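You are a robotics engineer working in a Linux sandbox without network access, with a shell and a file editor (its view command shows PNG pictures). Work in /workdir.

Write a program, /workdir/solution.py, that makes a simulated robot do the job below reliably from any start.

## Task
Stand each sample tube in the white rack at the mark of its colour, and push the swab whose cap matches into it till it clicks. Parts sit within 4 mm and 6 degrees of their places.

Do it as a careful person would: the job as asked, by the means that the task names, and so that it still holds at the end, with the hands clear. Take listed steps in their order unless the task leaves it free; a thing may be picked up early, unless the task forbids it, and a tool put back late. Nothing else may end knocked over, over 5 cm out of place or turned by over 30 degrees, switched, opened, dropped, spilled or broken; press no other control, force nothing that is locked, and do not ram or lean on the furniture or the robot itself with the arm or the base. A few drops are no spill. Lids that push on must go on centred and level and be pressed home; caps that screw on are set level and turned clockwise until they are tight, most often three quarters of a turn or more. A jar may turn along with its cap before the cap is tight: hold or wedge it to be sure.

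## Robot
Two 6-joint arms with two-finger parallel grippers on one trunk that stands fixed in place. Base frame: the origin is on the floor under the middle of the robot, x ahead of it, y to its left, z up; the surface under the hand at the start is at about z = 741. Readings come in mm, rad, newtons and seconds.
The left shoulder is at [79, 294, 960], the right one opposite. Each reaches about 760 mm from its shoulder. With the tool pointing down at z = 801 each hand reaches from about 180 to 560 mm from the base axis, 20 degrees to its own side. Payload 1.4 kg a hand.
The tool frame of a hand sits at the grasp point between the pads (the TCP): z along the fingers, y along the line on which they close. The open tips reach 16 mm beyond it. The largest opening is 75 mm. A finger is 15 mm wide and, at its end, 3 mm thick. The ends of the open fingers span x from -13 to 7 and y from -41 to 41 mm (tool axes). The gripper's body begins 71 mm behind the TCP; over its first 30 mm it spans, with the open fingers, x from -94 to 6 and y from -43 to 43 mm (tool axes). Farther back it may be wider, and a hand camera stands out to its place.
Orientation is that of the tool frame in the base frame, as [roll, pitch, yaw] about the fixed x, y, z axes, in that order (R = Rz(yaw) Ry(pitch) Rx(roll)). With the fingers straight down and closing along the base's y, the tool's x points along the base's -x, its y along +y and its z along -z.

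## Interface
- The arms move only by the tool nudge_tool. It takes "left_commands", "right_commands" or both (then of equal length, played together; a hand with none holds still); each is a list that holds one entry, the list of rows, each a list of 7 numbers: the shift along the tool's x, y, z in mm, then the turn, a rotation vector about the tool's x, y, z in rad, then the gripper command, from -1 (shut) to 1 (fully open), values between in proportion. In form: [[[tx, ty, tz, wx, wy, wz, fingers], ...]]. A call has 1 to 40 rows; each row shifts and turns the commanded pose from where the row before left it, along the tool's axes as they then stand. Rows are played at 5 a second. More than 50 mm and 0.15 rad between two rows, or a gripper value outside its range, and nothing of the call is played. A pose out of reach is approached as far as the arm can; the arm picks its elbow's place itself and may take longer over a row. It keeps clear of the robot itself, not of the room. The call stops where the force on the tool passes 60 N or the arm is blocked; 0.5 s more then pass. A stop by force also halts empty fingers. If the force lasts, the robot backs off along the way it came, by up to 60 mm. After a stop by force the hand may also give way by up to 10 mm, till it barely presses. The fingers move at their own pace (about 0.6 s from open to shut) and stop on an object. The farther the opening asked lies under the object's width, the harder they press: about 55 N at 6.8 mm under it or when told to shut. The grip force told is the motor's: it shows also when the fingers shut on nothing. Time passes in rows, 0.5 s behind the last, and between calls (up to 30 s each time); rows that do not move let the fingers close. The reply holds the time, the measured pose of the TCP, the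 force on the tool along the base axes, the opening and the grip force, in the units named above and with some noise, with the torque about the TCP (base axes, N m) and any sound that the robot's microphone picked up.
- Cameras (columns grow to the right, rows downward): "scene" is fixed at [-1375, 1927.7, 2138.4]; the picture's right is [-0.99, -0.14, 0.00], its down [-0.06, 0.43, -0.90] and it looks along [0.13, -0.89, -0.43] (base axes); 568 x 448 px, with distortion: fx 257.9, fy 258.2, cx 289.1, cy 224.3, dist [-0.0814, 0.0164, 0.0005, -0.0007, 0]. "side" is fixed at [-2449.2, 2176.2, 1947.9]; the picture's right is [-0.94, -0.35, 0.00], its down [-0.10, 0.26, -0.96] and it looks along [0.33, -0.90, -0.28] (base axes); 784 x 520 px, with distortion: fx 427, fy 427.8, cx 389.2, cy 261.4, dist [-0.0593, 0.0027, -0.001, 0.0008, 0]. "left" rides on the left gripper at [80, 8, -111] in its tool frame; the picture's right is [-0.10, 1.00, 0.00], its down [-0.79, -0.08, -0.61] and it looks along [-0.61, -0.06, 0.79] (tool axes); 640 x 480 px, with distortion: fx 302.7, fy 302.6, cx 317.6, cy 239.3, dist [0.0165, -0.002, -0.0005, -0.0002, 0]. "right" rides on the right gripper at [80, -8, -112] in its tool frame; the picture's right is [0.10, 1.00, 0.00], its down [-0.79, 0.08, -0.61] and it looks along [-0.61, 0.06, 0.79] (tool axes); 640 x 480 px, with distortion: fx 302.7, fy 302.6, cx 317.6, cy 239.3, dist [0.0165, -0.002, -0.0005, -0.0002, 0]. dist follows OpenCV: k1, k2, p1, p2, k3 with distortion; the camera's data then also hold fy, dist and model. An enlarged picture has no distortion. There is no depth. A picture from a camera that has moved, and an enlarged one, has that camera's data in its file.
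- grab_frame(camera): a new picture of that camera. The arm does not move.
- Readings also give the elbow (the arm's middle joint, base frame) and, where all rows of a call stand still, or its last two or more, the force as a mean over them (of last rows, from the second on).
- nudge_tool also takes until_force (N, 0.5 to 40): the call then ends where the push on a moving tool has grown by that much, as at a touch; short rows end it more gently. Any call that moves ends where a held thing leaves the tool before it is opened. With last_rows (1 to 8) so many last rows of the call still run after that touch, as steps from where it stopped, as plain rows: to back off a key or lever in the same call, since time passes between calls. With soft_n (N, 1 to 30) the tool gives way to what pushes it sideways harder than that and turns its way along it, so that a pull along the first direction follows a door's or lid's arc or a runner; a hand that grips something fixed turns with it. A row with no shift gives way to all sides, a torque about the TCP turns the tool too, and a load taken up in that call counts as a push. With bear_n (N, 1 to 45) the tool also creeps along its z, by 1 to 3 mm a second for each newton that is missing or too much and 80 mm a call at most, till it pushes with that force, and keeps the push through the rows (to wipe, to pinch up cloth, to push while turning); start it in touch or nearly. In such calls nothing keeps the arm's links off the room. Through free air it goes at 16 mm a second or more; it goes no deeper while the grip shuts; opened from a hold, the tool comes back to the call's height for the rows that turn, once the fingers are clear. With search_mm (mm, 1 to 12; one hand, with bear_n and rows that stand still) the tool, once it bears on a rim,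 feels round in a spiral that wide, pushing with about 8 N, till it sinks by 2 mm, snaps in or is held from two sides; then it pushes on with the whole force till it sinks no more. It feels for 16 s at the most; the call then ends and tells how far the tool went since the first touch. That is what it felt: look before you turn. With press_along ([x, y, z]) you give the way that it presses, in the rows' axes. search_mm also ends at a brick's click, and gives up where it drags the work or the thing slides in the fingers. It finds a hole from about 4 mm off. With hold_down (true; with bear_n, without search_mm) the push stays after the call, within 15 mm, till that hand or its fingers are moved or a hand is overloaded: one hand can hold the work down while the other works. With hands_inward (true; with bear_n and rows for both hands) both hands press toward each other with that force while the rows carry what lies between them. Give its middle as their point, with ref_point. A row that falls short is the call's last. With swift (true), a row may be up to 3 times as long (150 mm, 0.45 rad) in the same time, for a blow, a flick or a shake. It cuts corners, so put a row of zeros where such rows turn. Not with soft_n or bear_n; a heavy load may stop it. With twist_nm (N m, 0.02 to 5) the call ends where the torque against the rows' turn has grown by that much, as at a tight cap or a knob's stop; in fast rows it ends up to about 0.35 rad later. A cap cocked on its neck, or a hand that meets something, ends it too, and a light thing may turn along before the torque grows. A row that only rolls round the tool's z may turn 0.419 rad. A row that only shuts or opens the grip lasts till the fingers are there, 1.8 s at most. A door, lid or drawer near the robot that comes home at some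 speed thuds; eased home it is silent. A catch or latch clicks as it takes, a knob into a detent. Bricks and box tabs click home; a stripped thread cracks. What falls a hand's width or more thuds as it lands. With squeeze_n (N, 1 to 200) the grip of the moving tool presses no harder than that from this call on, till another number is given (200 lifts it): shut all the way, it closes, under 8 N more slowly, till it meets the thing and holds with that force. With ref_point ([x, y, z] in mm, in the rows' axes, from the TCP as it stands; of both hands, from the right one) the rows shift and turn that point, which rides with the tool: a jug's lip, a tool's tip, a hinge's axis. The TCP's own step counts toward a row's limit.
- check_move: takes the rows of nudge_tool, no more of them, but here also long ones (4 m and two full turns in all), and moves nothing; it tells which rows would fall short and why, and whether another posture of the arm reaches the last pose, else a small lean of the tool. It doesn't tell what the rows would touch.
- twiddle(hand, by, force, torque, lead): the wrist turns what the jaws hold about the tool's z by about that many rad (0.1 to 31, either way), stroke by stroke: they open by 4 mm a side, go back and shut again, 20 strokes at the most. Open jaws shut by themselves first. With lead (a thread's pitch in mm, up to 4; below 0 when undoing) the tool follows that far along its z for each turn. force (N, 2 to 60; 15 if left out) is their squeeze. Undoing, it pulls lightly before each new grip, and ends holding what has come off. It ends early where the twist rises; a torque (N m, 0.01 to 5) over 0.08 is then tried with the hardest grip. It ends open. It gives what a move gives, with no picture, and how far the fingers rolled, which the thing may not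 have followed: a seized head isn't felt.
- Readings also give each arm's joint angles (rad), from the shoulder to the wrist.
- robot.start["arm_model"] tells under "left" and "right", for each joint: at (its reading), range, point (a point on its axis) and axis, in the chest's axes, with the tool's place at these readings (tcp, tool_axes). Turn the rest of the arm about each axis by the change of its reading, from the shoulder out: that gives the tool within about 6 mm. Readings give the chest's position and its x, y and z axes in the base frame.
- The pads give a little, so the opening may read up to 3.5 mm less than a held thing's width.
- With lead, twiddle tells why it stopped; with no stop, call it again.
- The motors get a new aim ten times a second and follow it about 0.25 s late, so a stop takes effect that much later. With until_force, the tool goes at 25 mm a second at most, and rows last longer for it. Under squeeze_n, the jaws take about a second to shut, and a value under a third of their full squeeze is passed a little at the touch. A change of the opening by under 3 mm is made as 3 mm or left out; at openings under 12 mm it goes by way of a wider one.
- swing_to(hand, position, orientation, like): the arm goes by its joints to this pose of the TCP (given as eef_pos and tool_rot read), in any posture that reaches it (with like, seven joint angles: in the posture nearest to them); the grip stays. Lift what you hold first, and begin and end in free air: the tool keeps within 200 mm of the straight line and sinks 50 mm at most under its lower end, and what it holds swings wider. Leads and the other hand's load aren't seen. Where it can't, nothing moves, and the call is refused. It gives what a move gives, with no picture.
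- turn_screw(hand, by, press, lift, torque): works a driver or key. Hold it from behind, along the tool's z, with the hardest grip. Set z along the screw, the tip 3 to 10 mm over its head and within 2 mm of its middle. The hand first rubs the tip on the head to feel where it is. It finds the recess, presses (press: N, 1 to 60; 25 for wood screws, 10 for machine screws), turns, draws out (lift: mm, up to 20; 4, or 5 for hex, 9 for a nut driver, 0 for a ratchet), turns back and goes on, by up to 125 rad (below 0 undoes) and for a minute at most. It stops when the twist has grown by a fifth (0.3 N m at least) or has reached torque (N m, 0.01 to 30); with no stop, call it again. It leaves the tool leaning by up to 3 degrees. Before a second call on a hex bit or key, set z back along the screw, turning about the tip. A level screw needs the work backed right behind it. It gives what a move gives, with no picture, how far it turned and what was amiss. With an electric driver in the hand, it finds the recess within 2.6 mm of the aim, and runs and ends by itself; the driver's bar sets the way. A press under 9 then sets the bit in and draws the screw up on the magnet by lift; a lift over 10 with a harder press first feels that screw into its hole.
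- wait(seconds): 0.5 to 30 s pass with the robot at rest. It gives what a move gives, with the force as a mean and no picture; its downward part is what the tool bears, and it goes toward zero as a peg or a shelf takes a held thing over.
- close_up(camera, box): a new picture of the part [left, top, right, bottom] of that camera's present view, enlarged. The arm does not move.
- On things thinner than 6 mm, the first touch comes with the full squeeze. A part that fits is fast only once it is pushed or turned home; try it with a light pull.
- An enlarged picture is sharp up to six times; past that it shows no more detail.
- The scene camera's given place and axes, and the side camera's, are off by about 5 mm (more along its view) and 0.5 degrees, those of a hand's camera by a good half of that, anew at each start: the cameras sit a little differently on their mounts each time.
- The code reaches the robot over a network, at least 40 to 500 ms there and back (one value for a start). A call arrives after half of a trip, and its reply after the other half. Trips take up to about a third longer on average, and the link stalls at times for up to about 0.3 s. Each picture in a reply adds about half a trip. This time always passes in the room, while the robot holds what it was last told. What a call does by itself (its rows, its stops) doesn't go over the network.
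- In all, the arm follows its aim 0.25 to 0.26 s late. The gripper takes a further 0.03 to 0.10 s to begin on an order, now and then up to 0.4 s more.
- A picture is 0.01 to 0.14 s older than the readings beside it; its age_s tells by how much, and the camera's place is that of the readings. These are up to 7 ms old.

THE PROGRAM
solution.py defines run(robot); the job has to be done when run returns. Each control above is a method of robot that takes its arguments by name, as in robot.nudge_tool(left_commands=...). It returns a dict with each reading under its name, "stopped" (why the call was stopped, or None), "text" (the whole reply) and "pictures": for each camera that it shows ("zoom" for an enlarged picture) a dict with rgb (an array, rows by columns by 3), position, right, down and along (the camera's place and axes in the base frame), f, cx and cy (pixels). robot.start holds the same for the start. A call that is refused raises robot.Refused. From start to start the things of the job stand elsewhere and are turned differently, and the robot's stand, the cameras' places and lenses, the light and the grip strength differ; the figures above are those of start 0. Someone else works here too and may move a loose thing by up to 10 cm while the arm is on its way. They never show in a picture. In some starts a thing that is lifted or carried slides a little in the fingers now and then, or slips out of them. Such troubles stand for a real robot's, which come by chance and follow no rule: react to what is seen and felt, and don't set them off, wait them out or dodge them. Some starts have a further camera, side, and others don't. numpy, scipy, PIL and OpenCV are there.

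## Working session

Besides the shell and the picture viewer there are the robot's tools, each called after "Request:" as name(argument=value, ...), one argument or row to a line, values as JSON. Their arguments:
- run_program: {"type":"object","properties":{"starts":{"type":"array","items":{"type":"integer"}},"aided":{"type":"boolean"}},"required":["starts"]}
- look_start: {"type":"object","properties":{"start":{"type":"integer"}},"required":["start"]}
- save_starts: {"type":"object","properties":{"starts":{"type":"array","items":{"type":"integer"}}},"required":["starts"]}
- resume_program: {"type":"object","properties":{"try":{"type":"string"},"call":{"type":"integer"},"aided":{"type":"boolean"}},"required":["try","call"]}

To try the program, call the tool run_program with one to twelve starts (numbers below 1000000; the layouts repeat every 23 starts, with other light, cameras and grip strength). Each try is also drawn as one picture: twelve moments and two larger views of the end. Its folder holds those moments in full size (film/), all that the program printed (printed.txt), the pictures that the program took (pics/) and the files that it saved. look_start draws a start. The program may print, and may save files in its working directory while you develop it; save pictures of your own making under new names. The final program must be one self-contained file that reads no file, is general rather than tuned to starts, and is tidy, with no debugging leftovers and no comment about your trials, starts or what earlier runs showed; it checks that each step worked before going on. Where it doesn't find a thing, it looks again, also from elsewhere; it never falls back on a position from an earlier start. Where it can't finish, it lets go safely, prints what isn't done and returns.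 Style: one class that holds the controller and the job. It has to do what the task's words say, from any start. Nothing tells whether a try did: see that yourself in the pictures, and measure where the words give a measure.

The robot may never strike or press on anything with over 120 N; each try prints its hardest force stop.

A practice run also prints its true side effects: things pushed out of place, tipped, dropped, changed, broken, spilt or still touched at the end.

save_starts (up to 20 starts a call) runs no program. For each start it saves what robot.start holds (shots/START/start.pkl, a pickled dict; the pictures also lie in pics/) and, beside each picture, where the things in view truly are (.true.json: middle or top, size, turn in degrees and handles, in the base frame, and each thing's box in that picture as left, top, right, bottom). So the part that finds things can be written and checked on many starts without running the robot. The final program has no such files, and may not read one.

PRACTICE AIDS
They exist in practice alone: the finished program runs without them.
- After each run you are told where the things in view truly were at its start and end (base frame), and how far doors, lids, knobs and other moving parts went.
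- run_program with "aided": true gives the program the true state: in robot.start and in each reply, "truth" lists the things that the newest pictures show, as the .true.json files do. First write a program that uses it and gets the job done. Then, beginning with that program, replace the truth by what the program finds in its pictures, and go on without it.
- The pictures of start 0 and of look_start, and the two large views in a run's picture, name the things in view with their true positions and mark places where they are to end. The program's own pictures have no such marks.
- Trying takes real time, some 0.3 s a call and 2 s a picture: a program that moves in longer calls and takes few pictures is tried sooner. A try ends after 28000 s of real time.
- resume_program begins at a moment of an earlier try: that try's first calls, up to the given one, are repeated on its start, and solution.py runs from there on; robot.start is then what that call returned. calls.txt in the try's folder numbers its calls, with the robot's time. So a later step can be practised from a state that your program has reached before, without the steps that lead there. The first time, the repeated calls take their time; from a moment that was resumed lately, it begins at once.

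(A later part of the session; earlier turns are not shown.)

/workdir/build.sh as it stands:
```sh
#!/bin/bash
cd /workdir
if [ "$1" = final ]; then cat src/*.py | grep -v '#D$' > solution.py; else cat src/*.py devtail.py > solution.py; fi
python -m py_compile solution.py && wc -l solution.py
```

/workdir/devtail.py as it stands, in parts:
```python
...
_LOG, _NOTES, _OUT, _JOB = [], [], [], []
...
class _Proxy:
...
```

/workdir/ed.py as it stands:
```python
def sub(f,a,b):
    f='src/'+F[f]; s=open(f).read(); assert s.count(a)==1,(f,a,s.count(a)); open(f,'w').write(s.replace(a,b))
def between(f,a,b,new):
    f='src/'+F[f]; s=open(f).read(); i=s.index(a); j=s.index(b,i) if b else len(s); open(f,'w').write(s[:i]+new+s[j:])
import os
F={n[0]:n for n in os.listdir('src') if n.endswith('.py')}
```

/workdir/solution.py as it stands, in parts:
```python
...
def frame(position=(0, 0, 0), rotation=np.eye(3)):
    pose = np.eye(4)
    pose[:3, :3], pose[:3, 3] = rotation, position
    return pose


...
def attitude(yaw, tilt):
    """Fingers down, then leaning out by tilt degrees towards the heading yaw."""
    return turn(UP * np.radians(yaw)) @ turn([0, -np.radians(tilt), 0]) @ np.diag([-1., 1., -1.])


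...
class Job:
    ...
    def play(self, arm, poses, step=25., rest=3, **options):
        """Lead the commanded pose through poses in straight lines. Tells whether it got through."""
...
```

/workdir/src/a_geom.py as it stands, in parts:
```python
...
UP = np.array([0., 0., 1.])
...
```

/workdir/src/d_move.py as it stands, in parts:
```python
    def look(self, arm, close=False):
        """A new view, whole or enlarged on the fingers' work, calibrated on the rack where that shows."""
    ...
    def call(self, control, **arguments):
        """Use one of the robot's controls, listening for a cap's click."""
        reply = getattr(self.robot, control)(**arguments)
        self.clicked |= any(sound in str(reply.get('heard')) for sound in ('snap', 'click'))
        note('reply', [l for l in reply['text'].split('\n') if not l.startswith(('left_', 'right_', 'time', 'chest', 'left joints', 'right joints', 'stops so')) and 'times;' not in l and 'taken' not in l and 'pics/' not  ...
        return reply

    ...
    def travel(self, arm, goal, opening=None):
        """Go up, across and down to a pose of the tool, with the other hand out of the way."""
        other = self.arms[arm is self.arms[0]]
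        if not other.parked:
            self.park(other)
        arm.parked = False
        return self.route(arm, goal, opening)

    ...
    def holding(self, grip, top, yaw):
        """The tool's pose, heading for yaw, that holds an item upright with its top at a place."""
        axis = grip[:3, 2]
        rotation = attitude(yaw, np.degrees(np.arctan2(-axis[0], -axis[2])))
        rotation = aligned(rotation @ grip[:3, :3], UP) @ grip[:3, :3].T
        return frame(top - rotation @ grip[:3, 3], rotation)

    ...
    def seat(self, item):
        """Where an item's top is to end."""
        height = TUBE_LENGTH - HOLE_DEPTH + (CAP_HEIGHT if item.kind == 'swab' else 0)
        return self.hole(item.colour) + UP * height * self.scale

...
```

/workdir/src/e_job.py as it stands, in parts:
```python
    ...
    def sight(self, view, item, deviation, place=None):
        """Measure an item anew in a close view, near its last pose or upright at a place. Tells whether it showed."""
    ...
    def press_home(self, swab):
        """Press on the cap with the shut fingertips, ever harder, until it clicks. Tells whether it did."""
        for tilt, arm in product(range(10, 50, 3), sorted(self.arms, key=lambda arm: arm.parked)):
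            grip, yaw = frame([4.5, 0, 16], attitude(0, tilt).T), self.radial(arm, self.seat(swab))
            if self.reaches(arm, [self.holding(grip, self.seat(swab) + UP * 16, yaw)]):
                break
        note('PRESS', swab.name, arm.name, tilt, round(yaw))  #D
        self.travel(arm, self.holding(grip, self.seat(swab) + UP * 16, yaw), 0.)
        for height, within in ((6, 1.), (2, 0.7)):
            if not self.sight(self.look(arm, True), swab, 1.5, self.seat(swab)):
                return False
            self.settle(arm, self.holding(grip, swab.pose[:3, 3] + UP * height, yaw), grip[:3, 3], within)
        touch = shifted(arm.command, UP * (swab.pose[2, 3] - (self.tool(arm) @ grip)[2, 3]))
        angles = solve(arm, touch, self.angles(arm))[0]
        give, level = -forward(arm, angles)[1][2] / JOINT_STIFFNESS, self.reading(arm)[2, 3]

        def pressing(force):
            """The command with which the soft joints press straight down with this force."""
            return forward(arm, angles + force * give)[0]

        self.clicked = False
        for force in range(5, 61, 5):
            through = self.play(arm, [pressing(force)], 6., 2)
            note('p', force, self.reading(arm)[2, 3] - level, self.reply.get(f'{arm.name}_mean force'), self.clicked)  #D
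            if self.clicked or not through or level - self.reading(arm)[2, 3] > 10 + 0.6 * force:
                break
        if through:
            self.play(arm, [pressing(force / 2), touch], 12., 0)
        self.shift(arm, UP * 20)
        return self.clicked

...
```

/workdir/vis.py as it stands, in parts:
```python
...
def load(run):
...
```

```bash
cd /workdir && python - <<'E'
import pickle
L=pickle.load(open('runs/014_start57/log.pkl','rb'))
for i in (277,278,298,299,300,301):
    n,kw,o=L[i]
    print(i,n,{k:(len(v[0]) if 'commands' in k else v) for k,v in kw.items()})
    print('   ',[l for l in o['text'].split('\n') if not l.startswith(('left_','chest','head'))][:12])
print(L[0][2]['pictures'].keys()); print({k:v for k,v in L[0][2].items() if 'head' in k})
print({k:v for k,v in L[0][2]['pictures'].get('head',{}).items() if k!='rgb'})
E
python show.py 014_start57 "[294,297,300]" "cols=3,k=0.75"
```

```text
277 nudge_tool {'right_commands': 1}
    ['time_s: 471.8', 'right_eef_pos: [431.3, -195.3, 962.3]', 'right_tool_rot: [-3.128, 0.464, -2.904]', 'right_ft_force: [0.3, -1.0, -2.3]', 'right_torque: [0.0, -0.07, 0.01]', 'right_gripper_width: 14.7', 'right_finger_force: 41.7', 'right_joint angles: [0.286, 0.178, 0.0, 1.724, 0.775, 1.607, 0.044]', 'right_elbow: [123.9, -281.1, 1219.9]', "right joints allow a turn about the tool's z of: [2.094, -2.094]"]
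278 nudge_tool {'right_commands': 15}
    ['time_s: 475.6', 'right_eef_pos: [381.9, 22.7, 940.2]', 'right_tool_rot: [3.117, 0.466, -2.923]', 'right_ft_force: [0.1, -1.0, 0.0]', 'right_mean force: [-0.74, -0.39, 1.12]', 'right_torque: [-0.01, 0.0, 0.0]', 'right_gripper_width: 0.0', 'right_finger_force: 0.0', 'right_joint angles: [0.824, 0.485, 0.0, 1.395, 0.857, 1.808, 0.55]', 'right_elbow: [157.1, -194.8, 1194.1]', "right joints allow a turn about the tool's z of: [1.396, -2.618]", 'heard: thud']
298 nudge_tool {'right_commands': 5}
    ['time_s: 516.3', 'right_eef_pos: [378.6, -96.7, 795.7]', 'right_tool_rot: [2.838, -0.093, 1.681]', 'right_ft_force: [-2.1, 0.1, 2.1]', 'right_mean force: [-1.74, -0.45, 1.93]', 'right_torque: [-0.01, 0.06, -0.04]', 'right_gripper_width: 33.0', 'right_finger_force: 0.1', 'right_joint angles: [0.468, 0.372, 0.0, 2.271, 0.183, 1.593, 1.939]', 'right_elbow: [163.2, -248.1, 1206.0]', "right joints allow a turn about the tool's z of: [0.0, -4.189]"]
299 nudge_tool {'right_commands': 5}
    ['time_s: 517.9', 'right_eef_pos: [376.6, -97.6, 794.3]', 'right_tool_rot: [2.836, -0.094, 1.681]', 'right_ft_force: [0.0, 0.5, 2.7]', 'right_mean force: [-0.12, 0.21, 2.06]', 'right_torque: [-0.06, 0.03, -0.02]', 'right_gripper_width: 33.0', 'right_finger_force: 0.0', 'right_joint angles: [0.469, 0.368, 0.0, 2.283, 0.171, 1.593, 1.939]', 'right_elbow: [163.2, -248.1, 1206.0]', "right joints allow a turn about the tool's z of: [0.0, -4.189]"]
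300 nudge_tool {'right_commands': 10, 'until_force': 14}
    ['time_s: 520.1', 'right_eef_pos: [376.6, -99.6, 769.2]', 'right_tool_rot: [2.835, -0.075, 1.695]', 'right_ft_force: [-2.0, -0.4, -0.3]', 'right_torque: [-0.21, -0.14, -0.01]', 'right_gripper_width: 33.0', 'right_finger_force: 0.1', 'right_joint angles: [0.469, 0.45, 0.0, 2.299, 0.079, 1.607, 1.923]', 'right_elbow: [179.9, -239.0, 1198.0]', "right joints allow a turn about the tool's z of: [0.0, -4.189]", "stopped in row 8 (right hand): the force on the tool changed by as much as was asked; the commanded pose now lies on the row's line, as far along as the tool got"]
301 nudge_tool {'right_commands': 11}
    ['time_s: 523.0', 'right_eef_pos: [377.0, -98.9, 809.3]', 'right_tool_rot: [2.845, -0.075, 1.689]', 'right_ft_force: [1.7, 0.6, -1.8]', 'right_mean force: [0.61, 0.74, -2.75]', 'right_torque: [-0.04, -0.05, 0.01]', 'right_gripper_width: 33.0', 'right_finger_force: 0.0', 'right_joint angles: [0.471, 0.326, 0.0, 2.25, 0.26, 1.604, 1.929]', 'right_elbow: [153.0, -251.9, 1210.1]', "right joints allow a turn about the tool's z of: [0.0, -4.189]"]
dict_keys(['right', 'left'])
{'head pan, tilt': [-0.166, 1.042]}
{}Traceback (most recent call last):
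  File "/workdir/show.py", line 27, in <module>
    show(sys.argv[1],eval(sys.argv[2]),**kw)
    ~~~~^^^^^^^^^^^^^^^^^^^^^^^^^^^^^^^^^^^^
  File "/workdir/show.py", line 13, in show
    v=getview(L,call); im=cv2.resize(np.uint8(np.clip(v.image[:,:,::-1]*gain,0,255)),None,fx=k,fy=k,interpolation=cv2.INTER_CUBIC if k>=1 else cv2.INTER_AREA)
  File "/workdir/show.py", line 5, in getview
    c,pic=list(o['pictures'].items())[0]
          ~~~~~~~~~~~~~~~~~~~~~~~~~~~^^^
IndexError: list index out of range
```

```bash
cd /workdir && python show.py 014_start57 "[294,297]" "cols=2,k=1" && ls runs/014_start57/ runs/014_start57/pics | head -30
```

```text
runs/014_start57/:
calls.txt
film
film.png
log.pkl
notes.pkl
notes.txt
pics
printed.txt
solution.py

runs/014_start57/pics:
000_left.json
000_left.png
000_right.json
000_right.png
000_scene.json
000_scene.png
000_side.json
000_side.png
008_left.json
008_left.png
012_left.json
012_left.png
016_left.json
016_left.png
022_right.json
022_right.png
026_right.json
026_right.png
```

View /workdir/tmp/s.png

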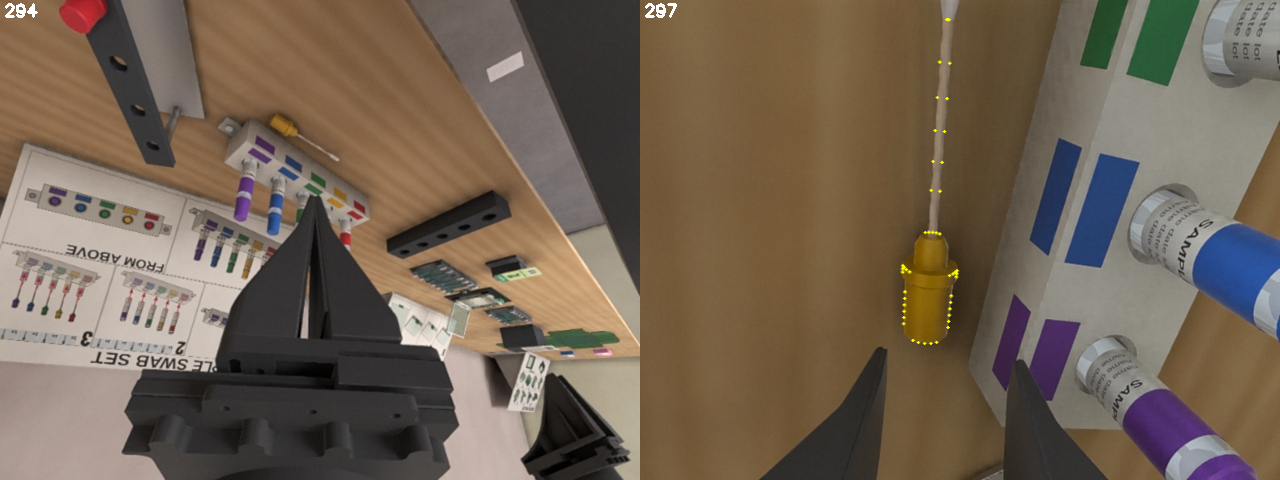

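```bash
cd /workdir && cp -r src tmp/src_v3 && python - <<'E'
from ed import *
sub('e',"""        self.travel(arm, self.holding(grip, self.seat(swab) + UP * 16, yaw), 0.)
        for height, within in ((6, 1.), (2, 0.7)):
            if not self.sight(self.look(arm, True), swab, 1.5, self.seat(swab)):
                return False
""","""        self.clicked = False
        self.travel(arm, self.holding(grip, self.seat(swab) + UP * 16, yaw), 0.)
        for height, within in ((7, 1.), (3, 0.7)):
            if not self.sight(self.look(arm, True), swab, 1.5, self.seat(swab)):
                return self.clicked
""")
sub('e',"""        self.clicked = False
        for force in range(5, 61, 5):""","""        for force in range(5, 51, 5):""")
sub('d',"'time', 'chest',","'time', 'head', 'chest',")
E
./build.sh
```

```text
1193 solution.py
```

Request:
run_program(
  starts=[72,73,74,75,76,77,78,79,80,92,93,94],
)

```text
start 72: the program ran to its end; ended at 758 s after 460 calls; force stops 0; side effects: none; picture: runs/015_start72/film.png
truly, at the start (base frame, mm): red banded tube middle [387.0, 152.0, 786.0], turned -33.0 degrees; yellow banded tube middle [318.0, 46.0, 786.0], turned -33.0 degrees; green banded tube middle [410.0, 187.0, 786.0], turned -33.0 degrees; blue banded tube middle [341.0, 81.0, 786.0], turned -33.0 degrees; purple banded tube middle [364.0, 117.0, 786.0], turned -33.0 degrees; red capped swab middle [534.0, -231.0, 794.0], turned -70.0 degrees; green capped swab middle [573.0, -217.0, 794.0], turned -70.0 degrees; blue capped swab middle [494.0, -245.0, 794.0], turned -70.0 degrees; grey tube block middle [364.0, 117.0, 750.0], turned -33.0 degrees; teal swab middle [290.0, 280.0, 751.0], turned 39.0 degrees; teal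 swab middle [273.0, 300.0, 751.0], turned 39.0 degrees; oil stained swab middle [257.0, 320.0, 751.0], turned 39.0 degrees; teal swab middle [240.0, 341.0, 751.0], turned 39.0 degrees; swab rest middle [240.0, 341.0, 743.0], turned -51.0 degrees
truly, at the end (base frame, mm): red banded tube middle [458.0, 23.0, 787.0], turned 6.0 degrees; yellow banded tube middle [488.0, -13.0, 787.0], turned -45.0 degrees; green banded tube middle [516.0, -48.0, 787.0], turned -30.0 degrees; blue banded tube middle [544.0, -83.0, 787.0], turned -49.0 degrees; purple banded tube middle [573.0, -118.0, 787.0], turned -46.0 degrees; red capped swab middle [458.0, 23.0, 805.0], turned -39.0 degrees; yellow capped swab middle [488.0, -13.0, 805.0], turned -39.0 degrees; green capped swab middle [516.0, -48.0, 805.0], turned -46.0 degrees; blue capped swab middle [544.0, -83.0, 805.0], turned -39.0 degrees; purple capped swab middle [573.0, -118.0, 805.0], turned -58.0 degrees; grey tube block middle [366.0, 116.0, 750.0], turned -34.0 degrees; travel case leaflet middle [299.0, 664.0, 869.0], turned -51.0 degrees; swab stand middle [573.0, -217.0, 778.0], turned -70.0 degrees
done: 10 ['[135 239s] TROUBLE finish green tube False', '[135 239s] LOST green tube 0.6', '[167 293s] TROUBLE finish green tube True']

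start 73: the program ran to its end; ended at 791 s after 395 calls; force stops 0; side effects: none; picture: runs/015_start73/film.png
truly, at the start (base frame, mm): red banded tube middle [480.0, 308.0, 799.0], turned -73.0 degrees; yellow banded tube middle [358.0, 271.0, 799.0], turned -73.0 degrees; green banded tube middle [521.0, 321.0, 799.0], turned -73.0 degrees; blue banded tube middle [399.0, 283.0, 799.0], turned -73.0 degrees; purple banded tube middle [440.0, 296.0, 799.0], turned -73.0 degrees; red capped swab middle [482.0, -190.0, 808.0], turned -76.0 degrees; yellow capped swab middle [606.0, -161.0, 808.0], turned -76.0 degrees; green capped swab middle [523.0, -180.0, 808.0], turned -76.0 degrees; blue capped swab middle [441.0, -200.0, 808.0], turned -76.0 degrees; purple capped swab middle [565.0, -171.0, 808.0], turned -76.0 degrees; label card middle [334.0, 546.0, 779.0], turned -84.0 degrees; label block middle [349.0, 548.0, 763.0], turned -84.0 degrees; oil stained swab middle [479.0, 523.0, 764.0], turned 6.0 degrees; teal swab middle [482.0, 499.0, 764.0], turned 6.0 degrees; teal swab middle [477.0, 546.0, 764.0], turned 6.0 degrees; teal swab middle [484.0, 475.0, 764.0], turned 6.0 degrees
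truly, at the end (base frame, mm): red banded tube middle [487.0, 161.0, 800.0], turned -79.0 degrees; yellow banded tube middle [492.0, 116.0, 800.0], turned -70.0 degrees; green banded tube middle [496.0, 71.0, 800.0], turned -81.0 degrees; blue banded tube middle [502.0, 25.0, 800.0], turned -74.0 degrees; purple banded tube middle [506.0, -20.0, 800.0], turned -82.0 degrees; red capped swab middle [487.0, 161.0, 819.0], turned -65.0 degrees; yellow capped swab middle [492.0, 116.0, 819.0], turned -78.0 degrees; green capped swab middle [496.0, 71.0, 819.0], turned -73.0 degrees; blue capped swab middle [502.0, 25.0, 819.0], turned -75.0 degrees; purple capped swab middle [506.0, -20.0, 819.0], turned -78.0 degrees; grey tube block middle [441.0, 296.0, 764.0], turned -73.0 degrees; label card middle [334.0, 546.0, 779.0], turned -84.0 degrees; label block middle [349.0, 548.0, 763.0], turned -84.0 degrees; teal swab middle [484.0, 475.0, 764.0], turned 6.0 degrees; teal swab middle [482.0, 499.0, 764.0], turned 6.0 degrees; oil stained swab middle [479.0, 523.0, 764.0], turned 6.0 degrees
done: 10 []

start 74: the program ran to its end; ended at 689 s after 409 calls; force stops 0; side effects: none; picture: runs/015_start74/film.png
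truly, at the start (base frame, mm): red banded tube middle [525.0, 241.0, 792.0], turned -66.0 degrees; yellow banded tube middle [401.0, 185.0, 792.0], turned -66.0 degrees; green banded tube middle [566.0, 260.0, 792.0], turned -66.0 degrees; blue banded tube middle [442.0, 204.0, 792.0], turned -66.0 degrees; purple banded tube middle [483.0, 222.0, 792.0], turned -66.0 degrees; red capped swab middle [358.0, -183.0, 801.0], turned -122.0 degrees; green capped swab middle [396.0, -208.0, 801.0], turned -122.0 degrees; blue capped swab middle [320.0, -159.0, 801.0], turned -122.0 degrees; purple capped swab middle [435.0, -232.0, 801.0], turned -122.0 degrees; swab stand middle [396.0, -208.0, 783.0], turned -122.0 degrees; label card middle [361.0, 491.0, 768.0], turned -91.0 degrees; label block middle [376.0, 491.0, 753.0], turned -91.0 degrees; teal swab middle [503.0, 473.0, 752.0], turned -1.0 degrees; teal swab middle [503.0, 498.0, 752.0], turned -1.0 degrees; oil stained swab middle [502.0, 449.0, 752.0], turned -1.0 degrees; teal swab middle [504.0, 523.0, 752.0], turned -1.0 degrees
truly, at the end (base frame, mm): red banded tube middle [466.0, 96.0, 793.0], turned -71.0 degrees; yellow banded tube middle [464.0, 47.0, 793.0], turned -55.0 degrees; green banded tube middle [464.0, -2.0, 793.0], turned -76.0 degrees; blue banded tube middle [463.0, -49.0, 793.0], turned -72.0 degrees; purple banded tube middle [462.0, -98.0, 793.0], turned -77.0 degrees; red capped swab middle [466.0, 96.0, 813.0], turned -116.0 degrees; yellow capped swab middle [464.0, 47.0, 813.0], turned -104.0 degrees; green capped swab middle [464.0, -2.0, 813.0], turned -123.0 degrees; blue capped swab middle [463.0, -49.0, 813.0], turned -142.0 degrees; purple capped swab middle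 [462.0, -98.0, 813.0], turned -128.0 degrees; swab stand middle [398.0, -207.0, 783.0], turned -123.0 degrees; label card middle [361.0, 491.0, 768.0], turned -91.0 degrees; label block middle [376.0, 491.0, 753.0], turned -91.0 degrees; grey tube block middle [485.0, 222.0, 754.0], turned -66.0 degrees; swab rest middle [503.0, 473.0, 745.0], turned -91.0 degrees
done: 10 []

start 75: the program ran to its end; ended at 681 s after 410 calls; force stops 0; side effects: none; picture: runs/015_start75/film.png
truly, at the start (base frame, mm): red banded tube middle [503.0, 201.0, 783.0], turned -112.0 degrees; yellow banded tube middle [386.0, 249.0, 783.0], turned -112.0 degrees; green banded tube middle [542.0, 185.0, 783.0], turned -112.0 degrees; blue banded tube middle [425.0, 233.0, 783.0], turned -112.0 degrees; purple banded tube middle [464.0, 217.0, 783.0], turned -112.0 degrees; blue capped swab middle [438.0, -170.0, 792.0], turned -108.0 degrees; label card middle [335.0, 466.0, 763.0], turned -84.0 degrees; label block middle [350.0, 467.0, 748.0], turned -84.0 degrees; teal swab middle [475.0, 491.0, 748.0], turned 6.0 degrees; teal swab middle [473.0, 518.0, 748.0], turned 6.0 degrees; teal swab middle [478.0, 465.0, 748.0], turned 6.0 degrees; teal swab middle [470.0, 544.0, 748.0], turned 6.0 degrees; oil stained swab middle [481.0, 439.0, 747.0], turned 6.0 degrees; swab rest middle [478.0, 465.0, 740.0], turned -84.0 degrees; teal swab middle [483.0, 413.0, 748.0], turned 6.0 degrees; teal swab middle [486.0, 387.0, 748.0], turned 6.0 degrees
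truly, at the end (base frame, mm): red banded tube middle [487.0, 79.0, 784.0], turned -105.0 degrees; yellow banded tube middle [492.0, 34.0, 784.0], turned -108.0 degrees; green banded tube middle [497.0, -11.0, 784.0], turned -108.0 degrees; blue banded tube middle [501.0, -56.0, 784.0], turned -113.0 degrees; purple banded tube middle [505.0, -101.0, 784.0], turned -120.0 degrees; red capped swab middle [487.0, 79.0, 803.0], turned -99.0 degrees; yellow capped swab middle [492.0, 34.0, 803.0], turned -100.0 degrees; green capped swab middle [497.0, -11.0, 803.0], turned -109.0 degrees; blue capped swab middle [501.0, -56.0, 803.0], turned -111.0 degrees; purple capped swab middle [505.0, -101.0, 803.0], turned -110.0 degrees; label card middle [335.0, 466.0, 763.0], turned -84.0 degrees; label block middle [350.0, 467.0, 748.0], turned -84.0 degrees; grey tube block middle [468.0, 216.0, 748.0], turned -112.0 degrees; swab rest middle [478.0, 465.0, 740.0], turned -84.0 degrees; swab stand middle [518.0, -197.0, 776.0], turned -108.0 degrees
done: 10 []

start 76: the program ran to its end; ended at 641 s after 402 calls; force stops 0; side effects: none; picture: runs/015_start76/film.png
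truly, at the start (base frame, mm): red banded tube middle [535.0, 122.0, 787.0], turned -126.0 degrees; yellow banded tube middle [437.0, 195.0, 787.0], turned -126.0 degrees; green banded tube middle [568.0, 98.0, 787.0], turned -126.0 degrees; blue banded tube middle [470.0, 171.0, 787.0], turned -126.0 degrees; purple banded tube middle [502.0, 147.0, 787.0], turned -126.0 degrees; red capped swab middle [378.0, -273.0, 795.0], turned -125.0 degrees; yellow capped swab middle [478.0, -343.0, 795.0], turned -125.0 degrees; green capped swab middle [411.0, -297.0, 795.0], turned -125.0 degrees; blue capped swab middle [344.0, -250.0, 795.0], turned -125.0 degrees; purple capped swab middle [444.0, -320.0, 795.0], turned -125.0 degrees; swab stand middle [411.0, -297.0, 779.0], turned -125.0 degrees; label card middle [417.0, 455.0, 769.0], turned -96.0 degrees; label block middle [431.0, 453.0, 753.0], turned -96.0 degrees; oil stained swab middle [553.0, 400.0, 754.0], turned -6.0 degrees; teal swab middle [556.0, 425.0, 754.0], turned -6.0 degrees; teal swab middle [551.0, 375.0, 754.0], turned -6.0 degrees
truly, at the end (base frame, mm): red banded tube middle [485.0, 43.0, 788.0], turned -114.0 degrees; yellow banded tube middle [480.0, 0.0, 788.0], turned -123.0 degrees; green banded tube middle [475.0, -44.0, 788.0], turned -104.0 degrees; blue banded tube middle [471.0, -87.0, 788.0], turned -121.0 degrees; purple banded tube middle [466.0, -131.0, 788.0], turned -141.0 degrees; red capped swab middle [485.0, 43.0, 806.0], turned -105.0 degrees; yellow capped swab middle [480.0, 0.0, 806.0], turned -103.0 degrees; green capped swab middle [475.0, -44.0, 806.0], turned -119.0 degrees; blue capped swab middle [471.0, -88.0, 806.0], turned -129.0 degrees; purple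 capped swab middle [466.0, -131.0, 806.0], turned -113.0 degrees; swab stand middle [413.0, -297.0, 779.0], turned -125.0 degrees; label card middle [417.0, 455.0, 769.0], turned -96.0 degrees; label block middle [431.0, 453.0, 753.0], turned -96.0 degrees; swab rest middle [556.0, 425.0, 746.0], turned -96.0 degrees; grey tube block middle [505.0, 146.0, 753.0], turned -127.0 degrees
done: 10 []

start 77: the program ran to its end; ended at 873 s after 424 calls; force stops 0; side effects: none; picture: runs/015_start77/film.png
truly, at the start (base frame, mm): red banded tube middle [578.0, 211.0, 795.0], turned -109.0 degrees; yellow banded tube middle [468.0, 248.0, 795.0], turned -109.0 degrees; green banded tube middle [615.0, 198.0, 795.0], turned -109.0 degrees; blue banded tube middle [505.0, 236.0, 795.0], turned -109.0 degrees; purple banded tube middle [541.0, 223.0, 795.0], turned -109.0 degrees; red capped swab middle [457.0, -152.0, 803.0], turned -103.0 degrees; green capped swab middle [495.0, -160.0, 803.0], turned -103.0 degrees; blue capped swab middle [420.0, -143.0, 803.0], turned -103.0 degrees; purple capped swab middle [533.0, -169.0, 803.0], turned -103.0 degrees; label card middle [390.0, 511.0, 780.0], turned -87.0 degrees; label block middle [405.0, 512.0, 764.0], turned -87.0 degrees; teal swab middle [533.0, 503.0, 764.0], turned 3.0 degrees; oil stained swab middle [534.0, 477.0, 764.0], turned 3.0 degrees; teal swab middle [531.0, 529.0, 764.0], turned 3.0 degrees; teal swab middle [535.0, 451.0, 764.0], turned 3.0 degrees; teal swab middle [530.0, 554.0, 764.0], turned 3.0 degrees
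truly, at the end (base frame, mm): red banded tube middle [522.0, 110.0, 796.0], turned -102.0 degrees; yellow banded tube middle [524.0, 69.0, 796.0], turned -109.0 degrees; green banded tube middle [526.0, 26.0, 796.0], turned -102.0 degrees; blue banded tube middle [529.0, -15.0, 796.0], turned -105.0 degrees; purple banded tube middle [531.0, -56.0, 796.0], turned -105.0 degrees; red capped swab middle [522.0, 110.0, 814.0], turned -57.0 degrees; yellow capped swab middle [524.0, 69.0, 814.0], turned -98.0 degrees; green capped swab middle [526.0, 26.0, 814.0], turned -109.0 degrees; blue capped swab middle [529.0, -15.0, 814.0], turned -114.0 degrees; purple capped swab middle [531.0, -56.0, 814.0], turned -106.0 degrees; label card middle [390.0, 511.0, 780.0], turned -87.0 degrees; label block middle [405.0, 512.0, 764.0], turned -87.0 degrees; swab stand middle [496.0, -160.0, 789.0], turned -103.0 degrees; grey tube block middle [546.0, 223.0, 763.0], turned -109.0 degrees; swab rest middle [533.0, 503.0, 756.0], turned -87.0 degrees
done: 10 ['[228 483s] TROUBLE plug']

start 78: the program ran to its end; ended at 645 s after 407 calls; force stops 0; side effects: none; picture: runs/015_start78/film.png
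truly, at the start (base frame, mm): red banded tube middle [390.0, 357.0, 783.0], turned -84.0 degrees; yellow banded tube middle [271.0, 345.0, 783.0], turned -84.0 degrees; green banded tube middle [430.0, 361.0, 783.0], turned -84.0 degrees; blue banded tube middle [311.0, 349.0, 783.0], turned -84.0 degrees; purple banded tube middle [350.0, 353.0, 783.0], turned -84.0 degrees; red capped swab middle [348.0, -91.0, 791.0], turned -79.0 degrees; yellow capped swab middle [466.0, -68.0, 791.0], turned -79.0 degrees; green capped swab middle [388.0, -84.0, 791.0], turned -79.0 degrees; blue capped swab middle [309.0, -99.0, 791.0], turned -79.0 degrees; purple capped swab middle [427.0, -76.0, 791.0], turned -79.0 degrees; grey tube block middle [350.0, 353.0, 749.0], turned -84.0 degrees; swab stand middle [388.0, -84.0, 776.0], turned -79.0 degrees; teal swab middle [398.0, 522.0, 751.0], turned 5.0 degrees; teal swab middle [396.0, 545.0, 751.0], turned 5.0 degrees; oil stained swab middle [394.0, 569.0, 750.0], turned 5.0 degrees; label card middle [250.0, 596.0, 765.0], turned -85.0 degrees
truly, at the end (base frame, mm): red banded tube middle [394.0, 202.0, 784.0], turned -95.0 degrees; yellow banded tube middle [398.0, 159.0, 784.0], turned -99.0 degrees; green banded tube middle [401.0, 116.0, 784.0], turned -100.0 degrees; blue banded tube middle [404.0, 73.0, 784.0], turned -108.0 degrees; purple banded tube middle [408.0, 31.0, 784.0], turned -114.0 degrees; red capped swab middle [394.0, 202.0, 801.0], turned -30.0 degrees; yellow capped swab middle [398.0, 159.0, 801.0], turned -42.0 degrees; green capped swab middle [401.0, 116.0, 801.0], turned -37.0 degrees; blue capped swab middle [404.0, 73.0, 801.0], turned -103.0 degrees; purple capped swab middle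 [408.0, 31.0, 801.0], turned -101.0 degrees; grey tube block middle [355.0, 354.0, 749.0], turned -84.0 degrees; teal swab middle [398.0, 522.0, 751.0], turned 5.0 degrees; label card middle [250.0, 596.0, 765.0], turned -85.0 degrees; teal swab middle [396.0, 545.0, 751.0], turned 5.0 degrees; label block middle [265.0, 597.0, 750.0], turned -85.0 degrees; swab stand middle [388.0, -84.0, 776.0], turned -78.0 degrees
done: 10 []

start 79: the program ran to its end; ended at 623 s after 394 calls; force stops 0; side effects: none; picture: runs/015_start79/film.png
truly, at the start (base frame, mm): red banded tube middle [396.0, 303.0, 781.0], turned -61.0 degrees; yellow banded tube middle [287.0, 243.0, 781.0], turned -61.0 degrees; green banded tube middle [432.0, 322.0, 781.0], turned -61.0 degrees; blue banded tube middle [323.0, 263.0, 781.0], turned -61.0 degrees; purple banded tube middle [359.0, 283.0, 781.0], turned -61.0 degrees; red capped swab middle [379.0, -130.0, 790.0], turned -100.0 degrees; yellow capped swab middle [500.0, -152.0, 790.0], turned -100.0 degrees; green capped swab middle [419.0, -137.0, 790.0], turned -100.0 degrees; blue capped swab middle [338.0, -122.0, 790.0], turned -100.0 degrees; purple capped swab middle [460.0, -145.0, 790.0], turned -100.0 degrees; grey tube block middle [359.0, 283.0, 747.0], turned -61.0 degrees; swab stand middle [419.0, -137.0, 774.0], turned -100.0 degrees; teal swab middle [447.0, 494.0, 748.0], turned 4.0 degrees; sample swab leaflet middle [600.0, 182.0, 862.0], turned -89.0 degrees; teal swab middle [445.0, 518.0, 748.0], turned 4.0 degrees; label card middle [299.0, 571.0, 763.0], turned -86.0 degrees
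truly, at the end (base frame, mm): red banded tube middle [437.0, 178.0, 782.0], turned -68.0 degrees; yellow banded tube middle [440.0, 133.0, 782.0], turned -50.0 degrees; green banded tube middle [443.0, 89.0, 782.0], turned -73.0 degrees; blue banded tube middle [446.0, 45.0, 782.0], turned -60.0 degrees; purple banded tube middle [449.0, 1.0, 782.0], turned -69.0 degrees; red capped swab middle [437.0, 178.0, 800.0], turned -52.0 degrees; yellow capped swab middle [440.0, 133.0, 800.0], turned -97.0 degrees; green capped swab middle [443.0, 89.0, 800.0], turned -111.0 degrees; blue capped swab middle [446.0, 45.0, 800.0], turned -121.0 degrees; purple capped swab middle [449.0, 1.0, 800.0], turned -105.0 degrees; grey tube block middle [364.0, 283.0, 747.0], turned -61.0 degrees; label card middle [299.0, 571.0, 763.0], turned -86.0 degrees; swab stand middle [421.0, -136.0, 774.0], turned -101.0 degrees; label block middle [314.0, 571.0, 747.0], turned -86.0 degrees; swab rest middle [442.0, 565.0, 740.0], turned -86.0 degrees; sample swab leaflet middle [600.0, 182.0, 862.0], turned -89.0 degrees
done: 10 []

start 80: the program ran to its end; ended at 623 s after 395 calls; force stops 0; side effects: none; picture: runs/015_start80/film.png
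truly, at the start (base frame, mm): red banded tube middle [387.0, 232.0, 786.0], turned -84.0 degrees; yellow banded tube middle [271.0, 220.0, 786.0], turned -84.0 degrees; green banded tube middle [426.0, 236.0, 786.0], turned -84.0 degrees; blue banded tube middle [310.0, 224.0, 786.0], turned -84.0 degrees; purple banded tube middle [348.0, 228.0, 786.0], turned -84.0 degrees; red capped swab middle [331.0, -264.0, 793.0], turned -57.0 degrees; yellow capped swab middle [428.0, -200.0, 793.0], turned -57.0 degrees; green capped swab middle [363.0, -243.0, 793.0], turned -57.0 degrees; blue capped swab middle [298.0, -286.0, 793.0], turned -57.0 degrees; purple capped swab middle [396.0, -222.0, 793.0], turned -57.0 degrees; grey tube block middle [348.0, 228.0, 753.0], turned -84.0 degrees; teal swab middle [458.0, 377.0, 755.0], turned 0.0 degrees; swab stand middle [363.0, -243.0, 779.0], turned -57.0 degrees; teal swab middle [458.0, 404.0, 755.0], turned 0.0 degrees; oil stained swab middle [458.0, 430.0, 755.0], turned 0.0 degrees; label card middle [316.0, 472.0, 770.0], turned -90.0 degrees
truly, at the end (base frame, mm): red banded tube middle [428.0, 65.0, 787.0], turned -79.0 degrees; yellow banded tube middle [427.0, 24.0, 786.0], turned -75.0 degrees; green banded tube middle [427.0, -18.0, 786.0], turned -88.0 degrees; blue banded tube middle [427.0, -60.0, 786.0], turned -86.0 degrees; purple banded tube middle [427.0, -101.0, 786.0], turned -84.0 degrees; red capped swab middle [428.0, 65.0, 804.0], turned -47.0 degrees; yellow capped swab middle [427.0, 24.0, 804.0], turned -58.0 degrees; green capped swab middle [427.0, -18.0, 804.0], turned -57.0 degrees; blue capped swab middle [427.0, -60.0, 804.0], turned -44.0 degrees; purple capped swab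 middle [427.0, -101.0, 804.0], turned -60.0 degrees; swab stand middle [364.0, -242.0, 779.0], turned -57.0 degrees; label card middle [316.0, 472.0, 770.0], turned -90.0 degrees; grey tube block middle [354.0, 226.0, 753.0], turned -84.0 degrees; label block middle [331.0, 472.0, 754.0], turned -90.0 degrees; swab rest middle [458.0, 457.0, 747.0], turned -90.0 degrees
done: 10 []

start 92: the program ran to its end; ended at 736 s after 358 calls; force stops 0; side effects: none; picture: runs/015_start92/film.png
truly, at the start (base frame, mm): red banded tube middle [429.0, 282.0, 791.0], turned -127.0 degrees; yellow banded tube middle [328.0, 359.0, 791.0], turned -127.0 degrees; green banded tube middle [462.0, 256.0, 791.0], turned -127.0 degrees; blue banded tube middle [362.0, 334.0, 791.0], turned -127.0 degrees; purple banded tube middle [395.0, 308.0, 791.0], turned -127.0 degrees; red capped swab middle [362.0, -188.0, 800.0], turned -84.0 degrees; yellow capped swab middle [488.0, -176.0, 800.0], turned -84.0 degrees; green capped swab middle [404.0, -184.0, 800.0], turned -84.0 degrees; blue capped swab middle [320.0, -192.0, 800.0], turned -84.0 degrees; purple capped swab middle [446.0, -180.0, 800.0], turned -84.0 degrees; grey tube block middle [395.0, 308.0, 756.0], turned -127.0 degrees; swab stand middle [404.0, -184.0, 783.0], turned -84.0 degrees; teal swab middle [497.0, 455.0, 756.0], turned -5.0 degrees; sample swab leaflet middle [645.0, 119.0, 874.0], turned -85.0 degrees; teal swab middle [499.0, 480.0, 756.0], turned -5.0 degrees; label card middle [363.0, 558.0, 771.0], turned -95.0 degrees
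truly, at the end (base frame, mm): red banded tube middle [441.0, 150.0, 792.0], turned -136.0 degrees; yellow banded tube middle [438.0, 105.0, 792.0], turned -153.0 degrees; green banded tube middle [434.0, 60.0, 792.0], turned -135.0 degrees; blue banded tube middle [430.0, 15.0, 792.0], turned -153.0 degrees; purple banded tube middle [427.0, -29.0, 792.0], turned -145.0 degrees; red capped swab middle [441.0, 150.0, 811.0], turned -75.0 degrees; yellow capped swab middle [438.0, 105.0, 811.0], turned -73.0 degrees; green capped swab middle [434.0, 60.0, 811.0], turned -88.0 degrees; blue capped swab middle [430.0, 15.0, 811.0], turned -87.0 degrees; purple capped swab middle [427.0, -29.0, 811.0], turned -93.0 degrees; grey tube block middle [400.0, 307.0, 756.0], turned -128.0 degrees; swab stand middle [405.0, -183.0, 783.0], turned -84.0 degrees; label card middle [363.0, 558.0, 771.0], turned -95.0 degrees; label block middle [378.0, 557.0, 756.0], turned -95.0 degrees; swab rest middle [503.0, 532.0, 748.0], turned -95.0 degrees; teal swab middle [509.0, 608.0, 756.0], turned -5.0 degrees
done: 10 []

start 93: the program ran to its end; ended at 680 s after 360 calls; force stops 0; side effects: none; picture: runs/015_start93/film.png
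truly, at the start (base frame, mm): red banded tube middle [444.0, 229.0, 782.0], turned -112.0 degrees; yellow banded tube middle [333.0, 275.0, 782.0], turned -112.0 degrees; green banded tube middle [482.0, 214.0, 782.0], turned -112.0 degrees; blue banded tube middle [370.0, 260.0, 782.0], turned -112.0 degrees; purple banded tube middle [407.0, 244.0, 782.0], turned -112.0 degrees; red capped swab middle [314.0, -187.0, 790.0], turned -95.0 degrees; yellow capped swab middle [434.0, -198.0, 790.0], turned -95.0 degrees; green capped swab middle [354.0, -190.0, 790.0], turned -95.0 degrees; blue capped swab middle [274.0, -183.0, 790.0], turned -95.0 degrees; purple capped swab middle [394.0, -194.0, 790.0], turned -95.0 degrees; label card middle [344.0, 475.0, 765.0], turned -94.0 degrees; label block middle [359.0, 474.0, 749.0], turned -94.0 degrees; swab stand middle [354.0, -190.0, 775.0], turned -95.0 degrees; teal swab middle [486.0, 474.0, 750.0], turned -4.0 degrees; teal swab middle [485.0, 451.0, 750.0], turned -4.0 degrees; teal swab middle [488.0, 498.0, 750.0], turned -4.0 degrees
truly, at the end (base frame, mm): red banded tube middle [430.0, 64.0, 783.0], turned -109.0 degrees; yellow banded tube middle [428.0, 22.0, 783.0], turned -122.0 degrees; green banded tube middle [424.0, -21.0, 783.0], turned -115.0 degrees; blue banded tube middle [422.0, -65.0, 783.0], turned -123.0 degrees; purple banded tube middle [419.0, -108.0, 783.0], turned -125.0 degrees; red capped swab middle [430.0, 64.0, 801.0], turned -107.0 degrees; yellow capped swab middle [428.0, 21.0, 801.0], turned -97.0 degrees; green capped swab middle [424.0, -21.0, 801.0], turned -108.0 degrees; blue capped swab middle [422.0, -65.0, 801.0], turned -115.0 degrees; purple capped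 swab middle [419.0, -108.0, 801.0], turned -105.0 degrees; label card middle [344.0, 475.0, 765.0], turned -94.0 degrees; swab stand middle [354.0, -190.0, 775.0], turned -95.0 degrees; grey tube block middle [410.0, 244.0, 749.0], turned -112.0 degrees; label block middle [359.0, 474.0, 749.0], turned -94.0 degrees; swab rest middle [485.0, 451.0, 742.0], turned -94.0 degrees
done: 10 ['[100 198s] TROUBLE finish purple tube True', '[212 411s] TROUBLE plug', '[218 421s] TROUBLE plug']

start 94: the program ran to its end; ended at 769 s after 410 calls; force stops 0; side effects: none; picture: runs/015_start94/film.png
truly, at the start (base frame, mm): red banded tube middle [536.0, 143.0, 793.0], turned -109.0 degrees; yellow banded tube middle [413.0, 185.0, 793.0], turned -109.0 degrees; green banded tube middle [577.0, 129.0, 793.0], turned -109.0 degrees; blue banded tube middle [454.0, 171.0, 793.0], turned -109.0 degrees; purple banded tube middle [495.0, 157.0, 793.0], turned -109.0 degrees; red capped swab middle [468.0, -256.0, 802.0], turned -100.0 degrees; yellow capped swab middle [596.0, -278.0, 802.0], turned -100.0 degrees; green capped swab middle [510.0, -264.0, 802.0], turned -100.0 degrees; blue capped swab middle [425.0, -249.0, 802.0], turned -100.0 degrees; purple capped swab middle [553.0, -271.0, 802.0], turned -100.0 degrees; label card middle [378.0, 430.0, 772.0], turned -91.0 degrees; label block middle [393.0, 430.0, 756.0], turned -91.0 degrees; teal swab middle [521.0, 460.0, 755.0], turned -1.0 degrees; teal swab middle [521.0, 436.0, 755.0], turned -1.0 degrees; teal swab middle [521.0, 483.0, 755.0], turned -1.0 degrees; teal swab middle [520.0, 413.0, 755.0], turned -1.0 degrees
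truly, at the end (base frame, mm): red banded tube middle [484.0, 31.0, 794.0], turned -104.0 degrees; yellow banded tube middle [483.0, -15.0, 794.0], turned -107.0 degrees; green banded tube middle [482.0, -62.0, 794.0], turned -105.0 degrees; blue banded tube middle [481.0, -109.0, 794.0], turned -106.0 degrees; purple banded tube middle [479.0, -155.0, 794.0], turned -114.0 degrees; red capped swab middle [484.0, 31.0, 813.0], turned -71.0 degrees; yellow capped swab middle [483.0, -15.0, 813.0], turned -97.0 degrees; green capped swab middle [482.0, -62.0, 813.0], turned -95.0 degrees; blue capped swab middle [481.0, -109.0, 813.0], turned -105.0 degrees; purple capped swab middle [479.0, -155.0, 813.0], turned -96.0 degrees; label card middle [378.0, 430.0, 772.0], turned -91.0 degrees; label block middle [393.0, 430.0, 756.0], turned -91.0 degrees; swab stand middle [510.0, -264.0, 785.0], turned -100.0 degrees; swab rest middle [520.0, 413.0, 748.0], turned -91.0 degrees; grey tube block middle [498.0, 155.0, 757.0], turned -109.0 degrees
done: 10 ['[188 369s] TROUBLE plug']
```

```bash
cd /workdir && python stats.py 015 | cut -c1-260; awk '{n=substr($1,2)+0} n>=124 && n<=180' runs/015_start72/notes.txt | grep -v -E "settle|head pan" | cut -c1-200
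```

```text
015_start72 r31 r31 r25 l25 l43 l43 r31 r31 r31 r37 r49 | F 20,40,30,35,35 | ev 15 | dip 2.7 | unsettled 5
     low 1 s30:0.53
     moved 1 189:9
     reply 1 [135 237s] reply ['stopped in row 7 (left hand): the held thing left the tool; the commanded pose is now the m
015_start73 l25 l25 l31 l25 l25 r37 r55 r43 r37 r49 | F 20,25,35,30,10 | ev 12 | dip 1.6 | unsettled 0
     moved 2 102:9 125:13
015_start74 l25 l31 l37 l25 l25 r25 r37 r25 r25 r31 | F 5,5,5,5,5 | ev 34 | dip 1.6 | unsettled 5
     low 2 s256:0.53 s296:0.53
     moved 1 109:10
015_start75 l25 l37 l43 l25 l31 r25 r37 r31 r25 r37 | F 30,25,30,35,25 | ev 24 | dip 1.7 | unsettled 3
015_start76 l25 l31 l37 l25 l31 r25 r31 r25 r25 r25 | F 10,25,20,30,30 | ev 12 | dip 1.9 | unsettled 2
     moved 2 84:11 107:16
015_start77 l25 l37 l43 l25 l37 r37 l49 r43 r31 r49 | F 25,20,25,25,30 | ev 15 | dip 1.0 | unsettled 1
     slide 3 68:4mm/-2d 228:2mm/-8d 230:2mm/9d
015_start78 l25 l25 l25 l25 l25 r25 l25 l25 r25 l37 | F 20,25,15,20,30 | ev 1 | dip 1.5 | unsettled 4
     moved 2 83:14 293:14
015_start79 l25 l25 l25 l25 l25 r25 l31 r37 r25 r43 | F 20,20,20,20,30 | ev 7 | dip 1.5 | unsettled 4
     low 1 s221:0.53
     slide 1 168:4mm/-7d
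     moved 1 115:12
015_start80 l25 l25 l31 l25 l25 r25 r25 r25 r25 r25 | F 20,10,25,25,25 | ev 9 | dip 1.9 | unsettled 4
     low 1 s262:0.49
     slide 1 49:5mm/-3d
015_start92 l25 l25 l25 l25 l25 r25 r43 r31 r25 r37 | F 5,5,5,5 | ev 17 | dip 1.3 | unsettled 2
     low 1 s191:0.53
015_start93 l25 l25 l31 l25 l25 r25 r31 r25 r25 r25 | F 5,5 | ev 7 | dip 1.4 | unsettled 0
     moved 2 188:10 266:12
015_start94 l31 l43 l49 l25 l37 r25 r31 r25 r25 r31 | F 5,15,25,20,30 | ev 19 | dip 1.1 | unsettled 4
     moved 1 302:10
[125 220s] sight red tube 41 0.87 [ 0.06 -0.27  0.46] [470.43   9.86 832.4 ] [-0.11 -0.08]
[125 220s] PICK green tube left 43 False -10
[128 227s] sight green tube 45 0.96 [ 0.45  4.77 -2.42] [425.85 178.14 831.25] [-0.33 -0.78]
[132 233s] sight green tube 44 0.94 [-0.87 -0.81 -0.66] [424.99 177.33 830.59] [-0.93 -0.58]
[135 237s] reply ['stopped in row 7 (left hand): the held thing left the tool; the commanded pose is now the measured one'] None
[135 239s] TROUBLE finish green tube False
[135 239s] LOST green tube 0.6
[141 248s] store green tube 32 (array([424.88, 178.82, 831.98]), array([-0.01, -0.01,  1.  ])) 3
[141 248s] store green tube 32 (array([424.88, 178.82, 831.98]), array([-0.01, -0.01,  1.  ])) 2
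[141 248s] PICK green tube left 43 False -17
[144 255s] sight green tube 46 0.98 [-0.25 -0.51 -1.02] [424.64 178.31 830.96] [-0.36 -0.69]
[147 259s] sight green tube 43 0.91 [-0.34  0.54 -0.95] [424.3  178.85 830.01] [-0.88 -0.51]
[152 270s] grip green tube 45 0.9 1 [-9.5   0.12 -6.74] lean [41.57 -0.16] w 15.9
[156 278s] grip green tube 45 0.9 1 [-9.42  0.06 -6.83] lean [41.51 -0.2 ] w 15.9
[156 278s] over 20 [-0.06 -2.96 20.47] [  1.01 523.79 -61.17 774.86]
[162 286s] grip green tube 44 0.88 1 [-9.42  0.1  -6.8 ] lean [41.65 -0.16] w 15.9
[162 286s] over 4 [-2.06 -0.88  0.98] [  1.01 523.35 -60.84 775.1 ]
[164 288s] grip green tube 46 0.92 1 [-9.53  0.11 -6.62] lean [41.73 -0.12] w 15.9
[164 288s] over 4 [ 0.14 -0.83  4.41] [  1.01 523.06 -60.57 775.09]
[165 288s] reply ["stopped in row 6 (left hand): the force on the tool changed by as much as was asked; the commanded pose now lies on the row's line, as far along as the tool got"] None
[166 290s] grip green tube 28 0.9 1 [-9.94  0.03 -5.91] lean [42.74 -0.22] w 15.9
[166 290s] in [ 0.86 -1.75 -0.88] -0.8772864058979235
[167 293s] TROUBLE finish green tube True
[168 293s] grip green tube 46 0.92 1 [-9.76  0.03 -6.29] lean [41.89 -0.17] w 15.9
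[171 297s] grip green tube 46 0.92 1 [-9.42  0.03 -6.85] lean [41.44 -0.19] w 15.9
[171 297s] over 20 [ 2.48 -1.02 24.68] [  1.01 523.86 -61.58 774.95]
[174 301s] grip green tube 45 0.9 1 [-9.63  0.11 -6.53] lean [41.69 -0.07] w 15.9
[174 301s] over 4 [0.99 1.38 4.87] [  1.01 524.04 -61.68 775.02]
[176 303s] grip green tube 45 0.9 1 [-9.6   0.1  -6.58] lean [41.68 -0.12] w 15.9
[176 303s] over 4 [0.92 1.42 3.52] [  1.01 524.05 -61.36 775.01]
[179 306s] grip green tube 45 0.9 1 [-9.56  0.07 -6.64] lean [41.66 -0.14] w 15.9
[179 306s] over 4 [-0.62  0.03  2.28] [  1.01 523.93 -61.33 775.02]
[180 306s] reply ["stopped in row 16 (left hand): the force on the tool changed by as much as was asked; the commanded pose now lies on the row's line, as far along as the tool got"] None
```

```bash
cd /workdir && ls shots | head -30 | tr '\n' ' '; python - <<'E'
import json,glob
seen={}
for f in glob.glob('shots/0/**/*.true.json',recursive=True):
    d=json.load(open(f))
    for t in (d if isinstance(d,list) else d.get('things',d)):
        seen[t.get('name')]=t
for k,t in seen.items():
    if 'banded' in k or 'capped' in k or 'teal' in k: continue
    print({a:b for a,b in t.items() if a!='box'})
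E
cat > x2.py <<'E'
def run(robot):
    try:
        job=Job(_Proxy(robot)); _JOB.append(job)
        L,R=job.arms
        job.play(R,[frame([370,-130,930],attitude(20,0))])
        job.play(L,[frame([370,60,930],attitude(-75,50))])
        for yaw,op in ((15,75.),(15,0.),(100,0.),(100,30.),(-70,30.),(-70,0.)):
            R.opening=op
            job.play(R,[frame([390,-60,910],attitude(yaw,0))],rest=5)
            job.look(L)
    except Exception:
        print(_traceback.format_exc()[-600:])
    finally:
        _pickle.dump(_LOG, open('log.pkl', 'wb'))
E
cat src/*.py devtail.py x2.py > solution.py
```

```text
0 1 10 11 2 3 4 5 6 7 8 9 {'name': 'grey tube block', 'centre': [396.0, 308.0, 756.0], 'size': [48.0, 217.0, 30.0], 'yaw': -128.0, 'tilt': 0, 'foot_top_z': [741.0, 771.0]}
{'name': 'sample swab leaflet', 'centre': [645.0, 119.0, 874.0], 'size': [422.0, 194.0, 267.0], 'yaw': -85.0, 'tilt': 0, 'foot_top_z': [741.0, 1007.0]}
{'name': 'swab stand', 'centre': [404.0, -184.0, 783.0], 'size': [60.0, 225.0, 85.0], 'yaw': -84.0, 'tilt': 0, 'foot_top_z': [741.0, 826.0]}
{'name': 'oil stained swab', 'centre': [501.0, 506.0, 756.0], 'size': [73.0, 5.0, 5.0], 'yaw': -5.0, 'tilt': 0, 'foot_top_z': [753.0, 758.0]}
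```

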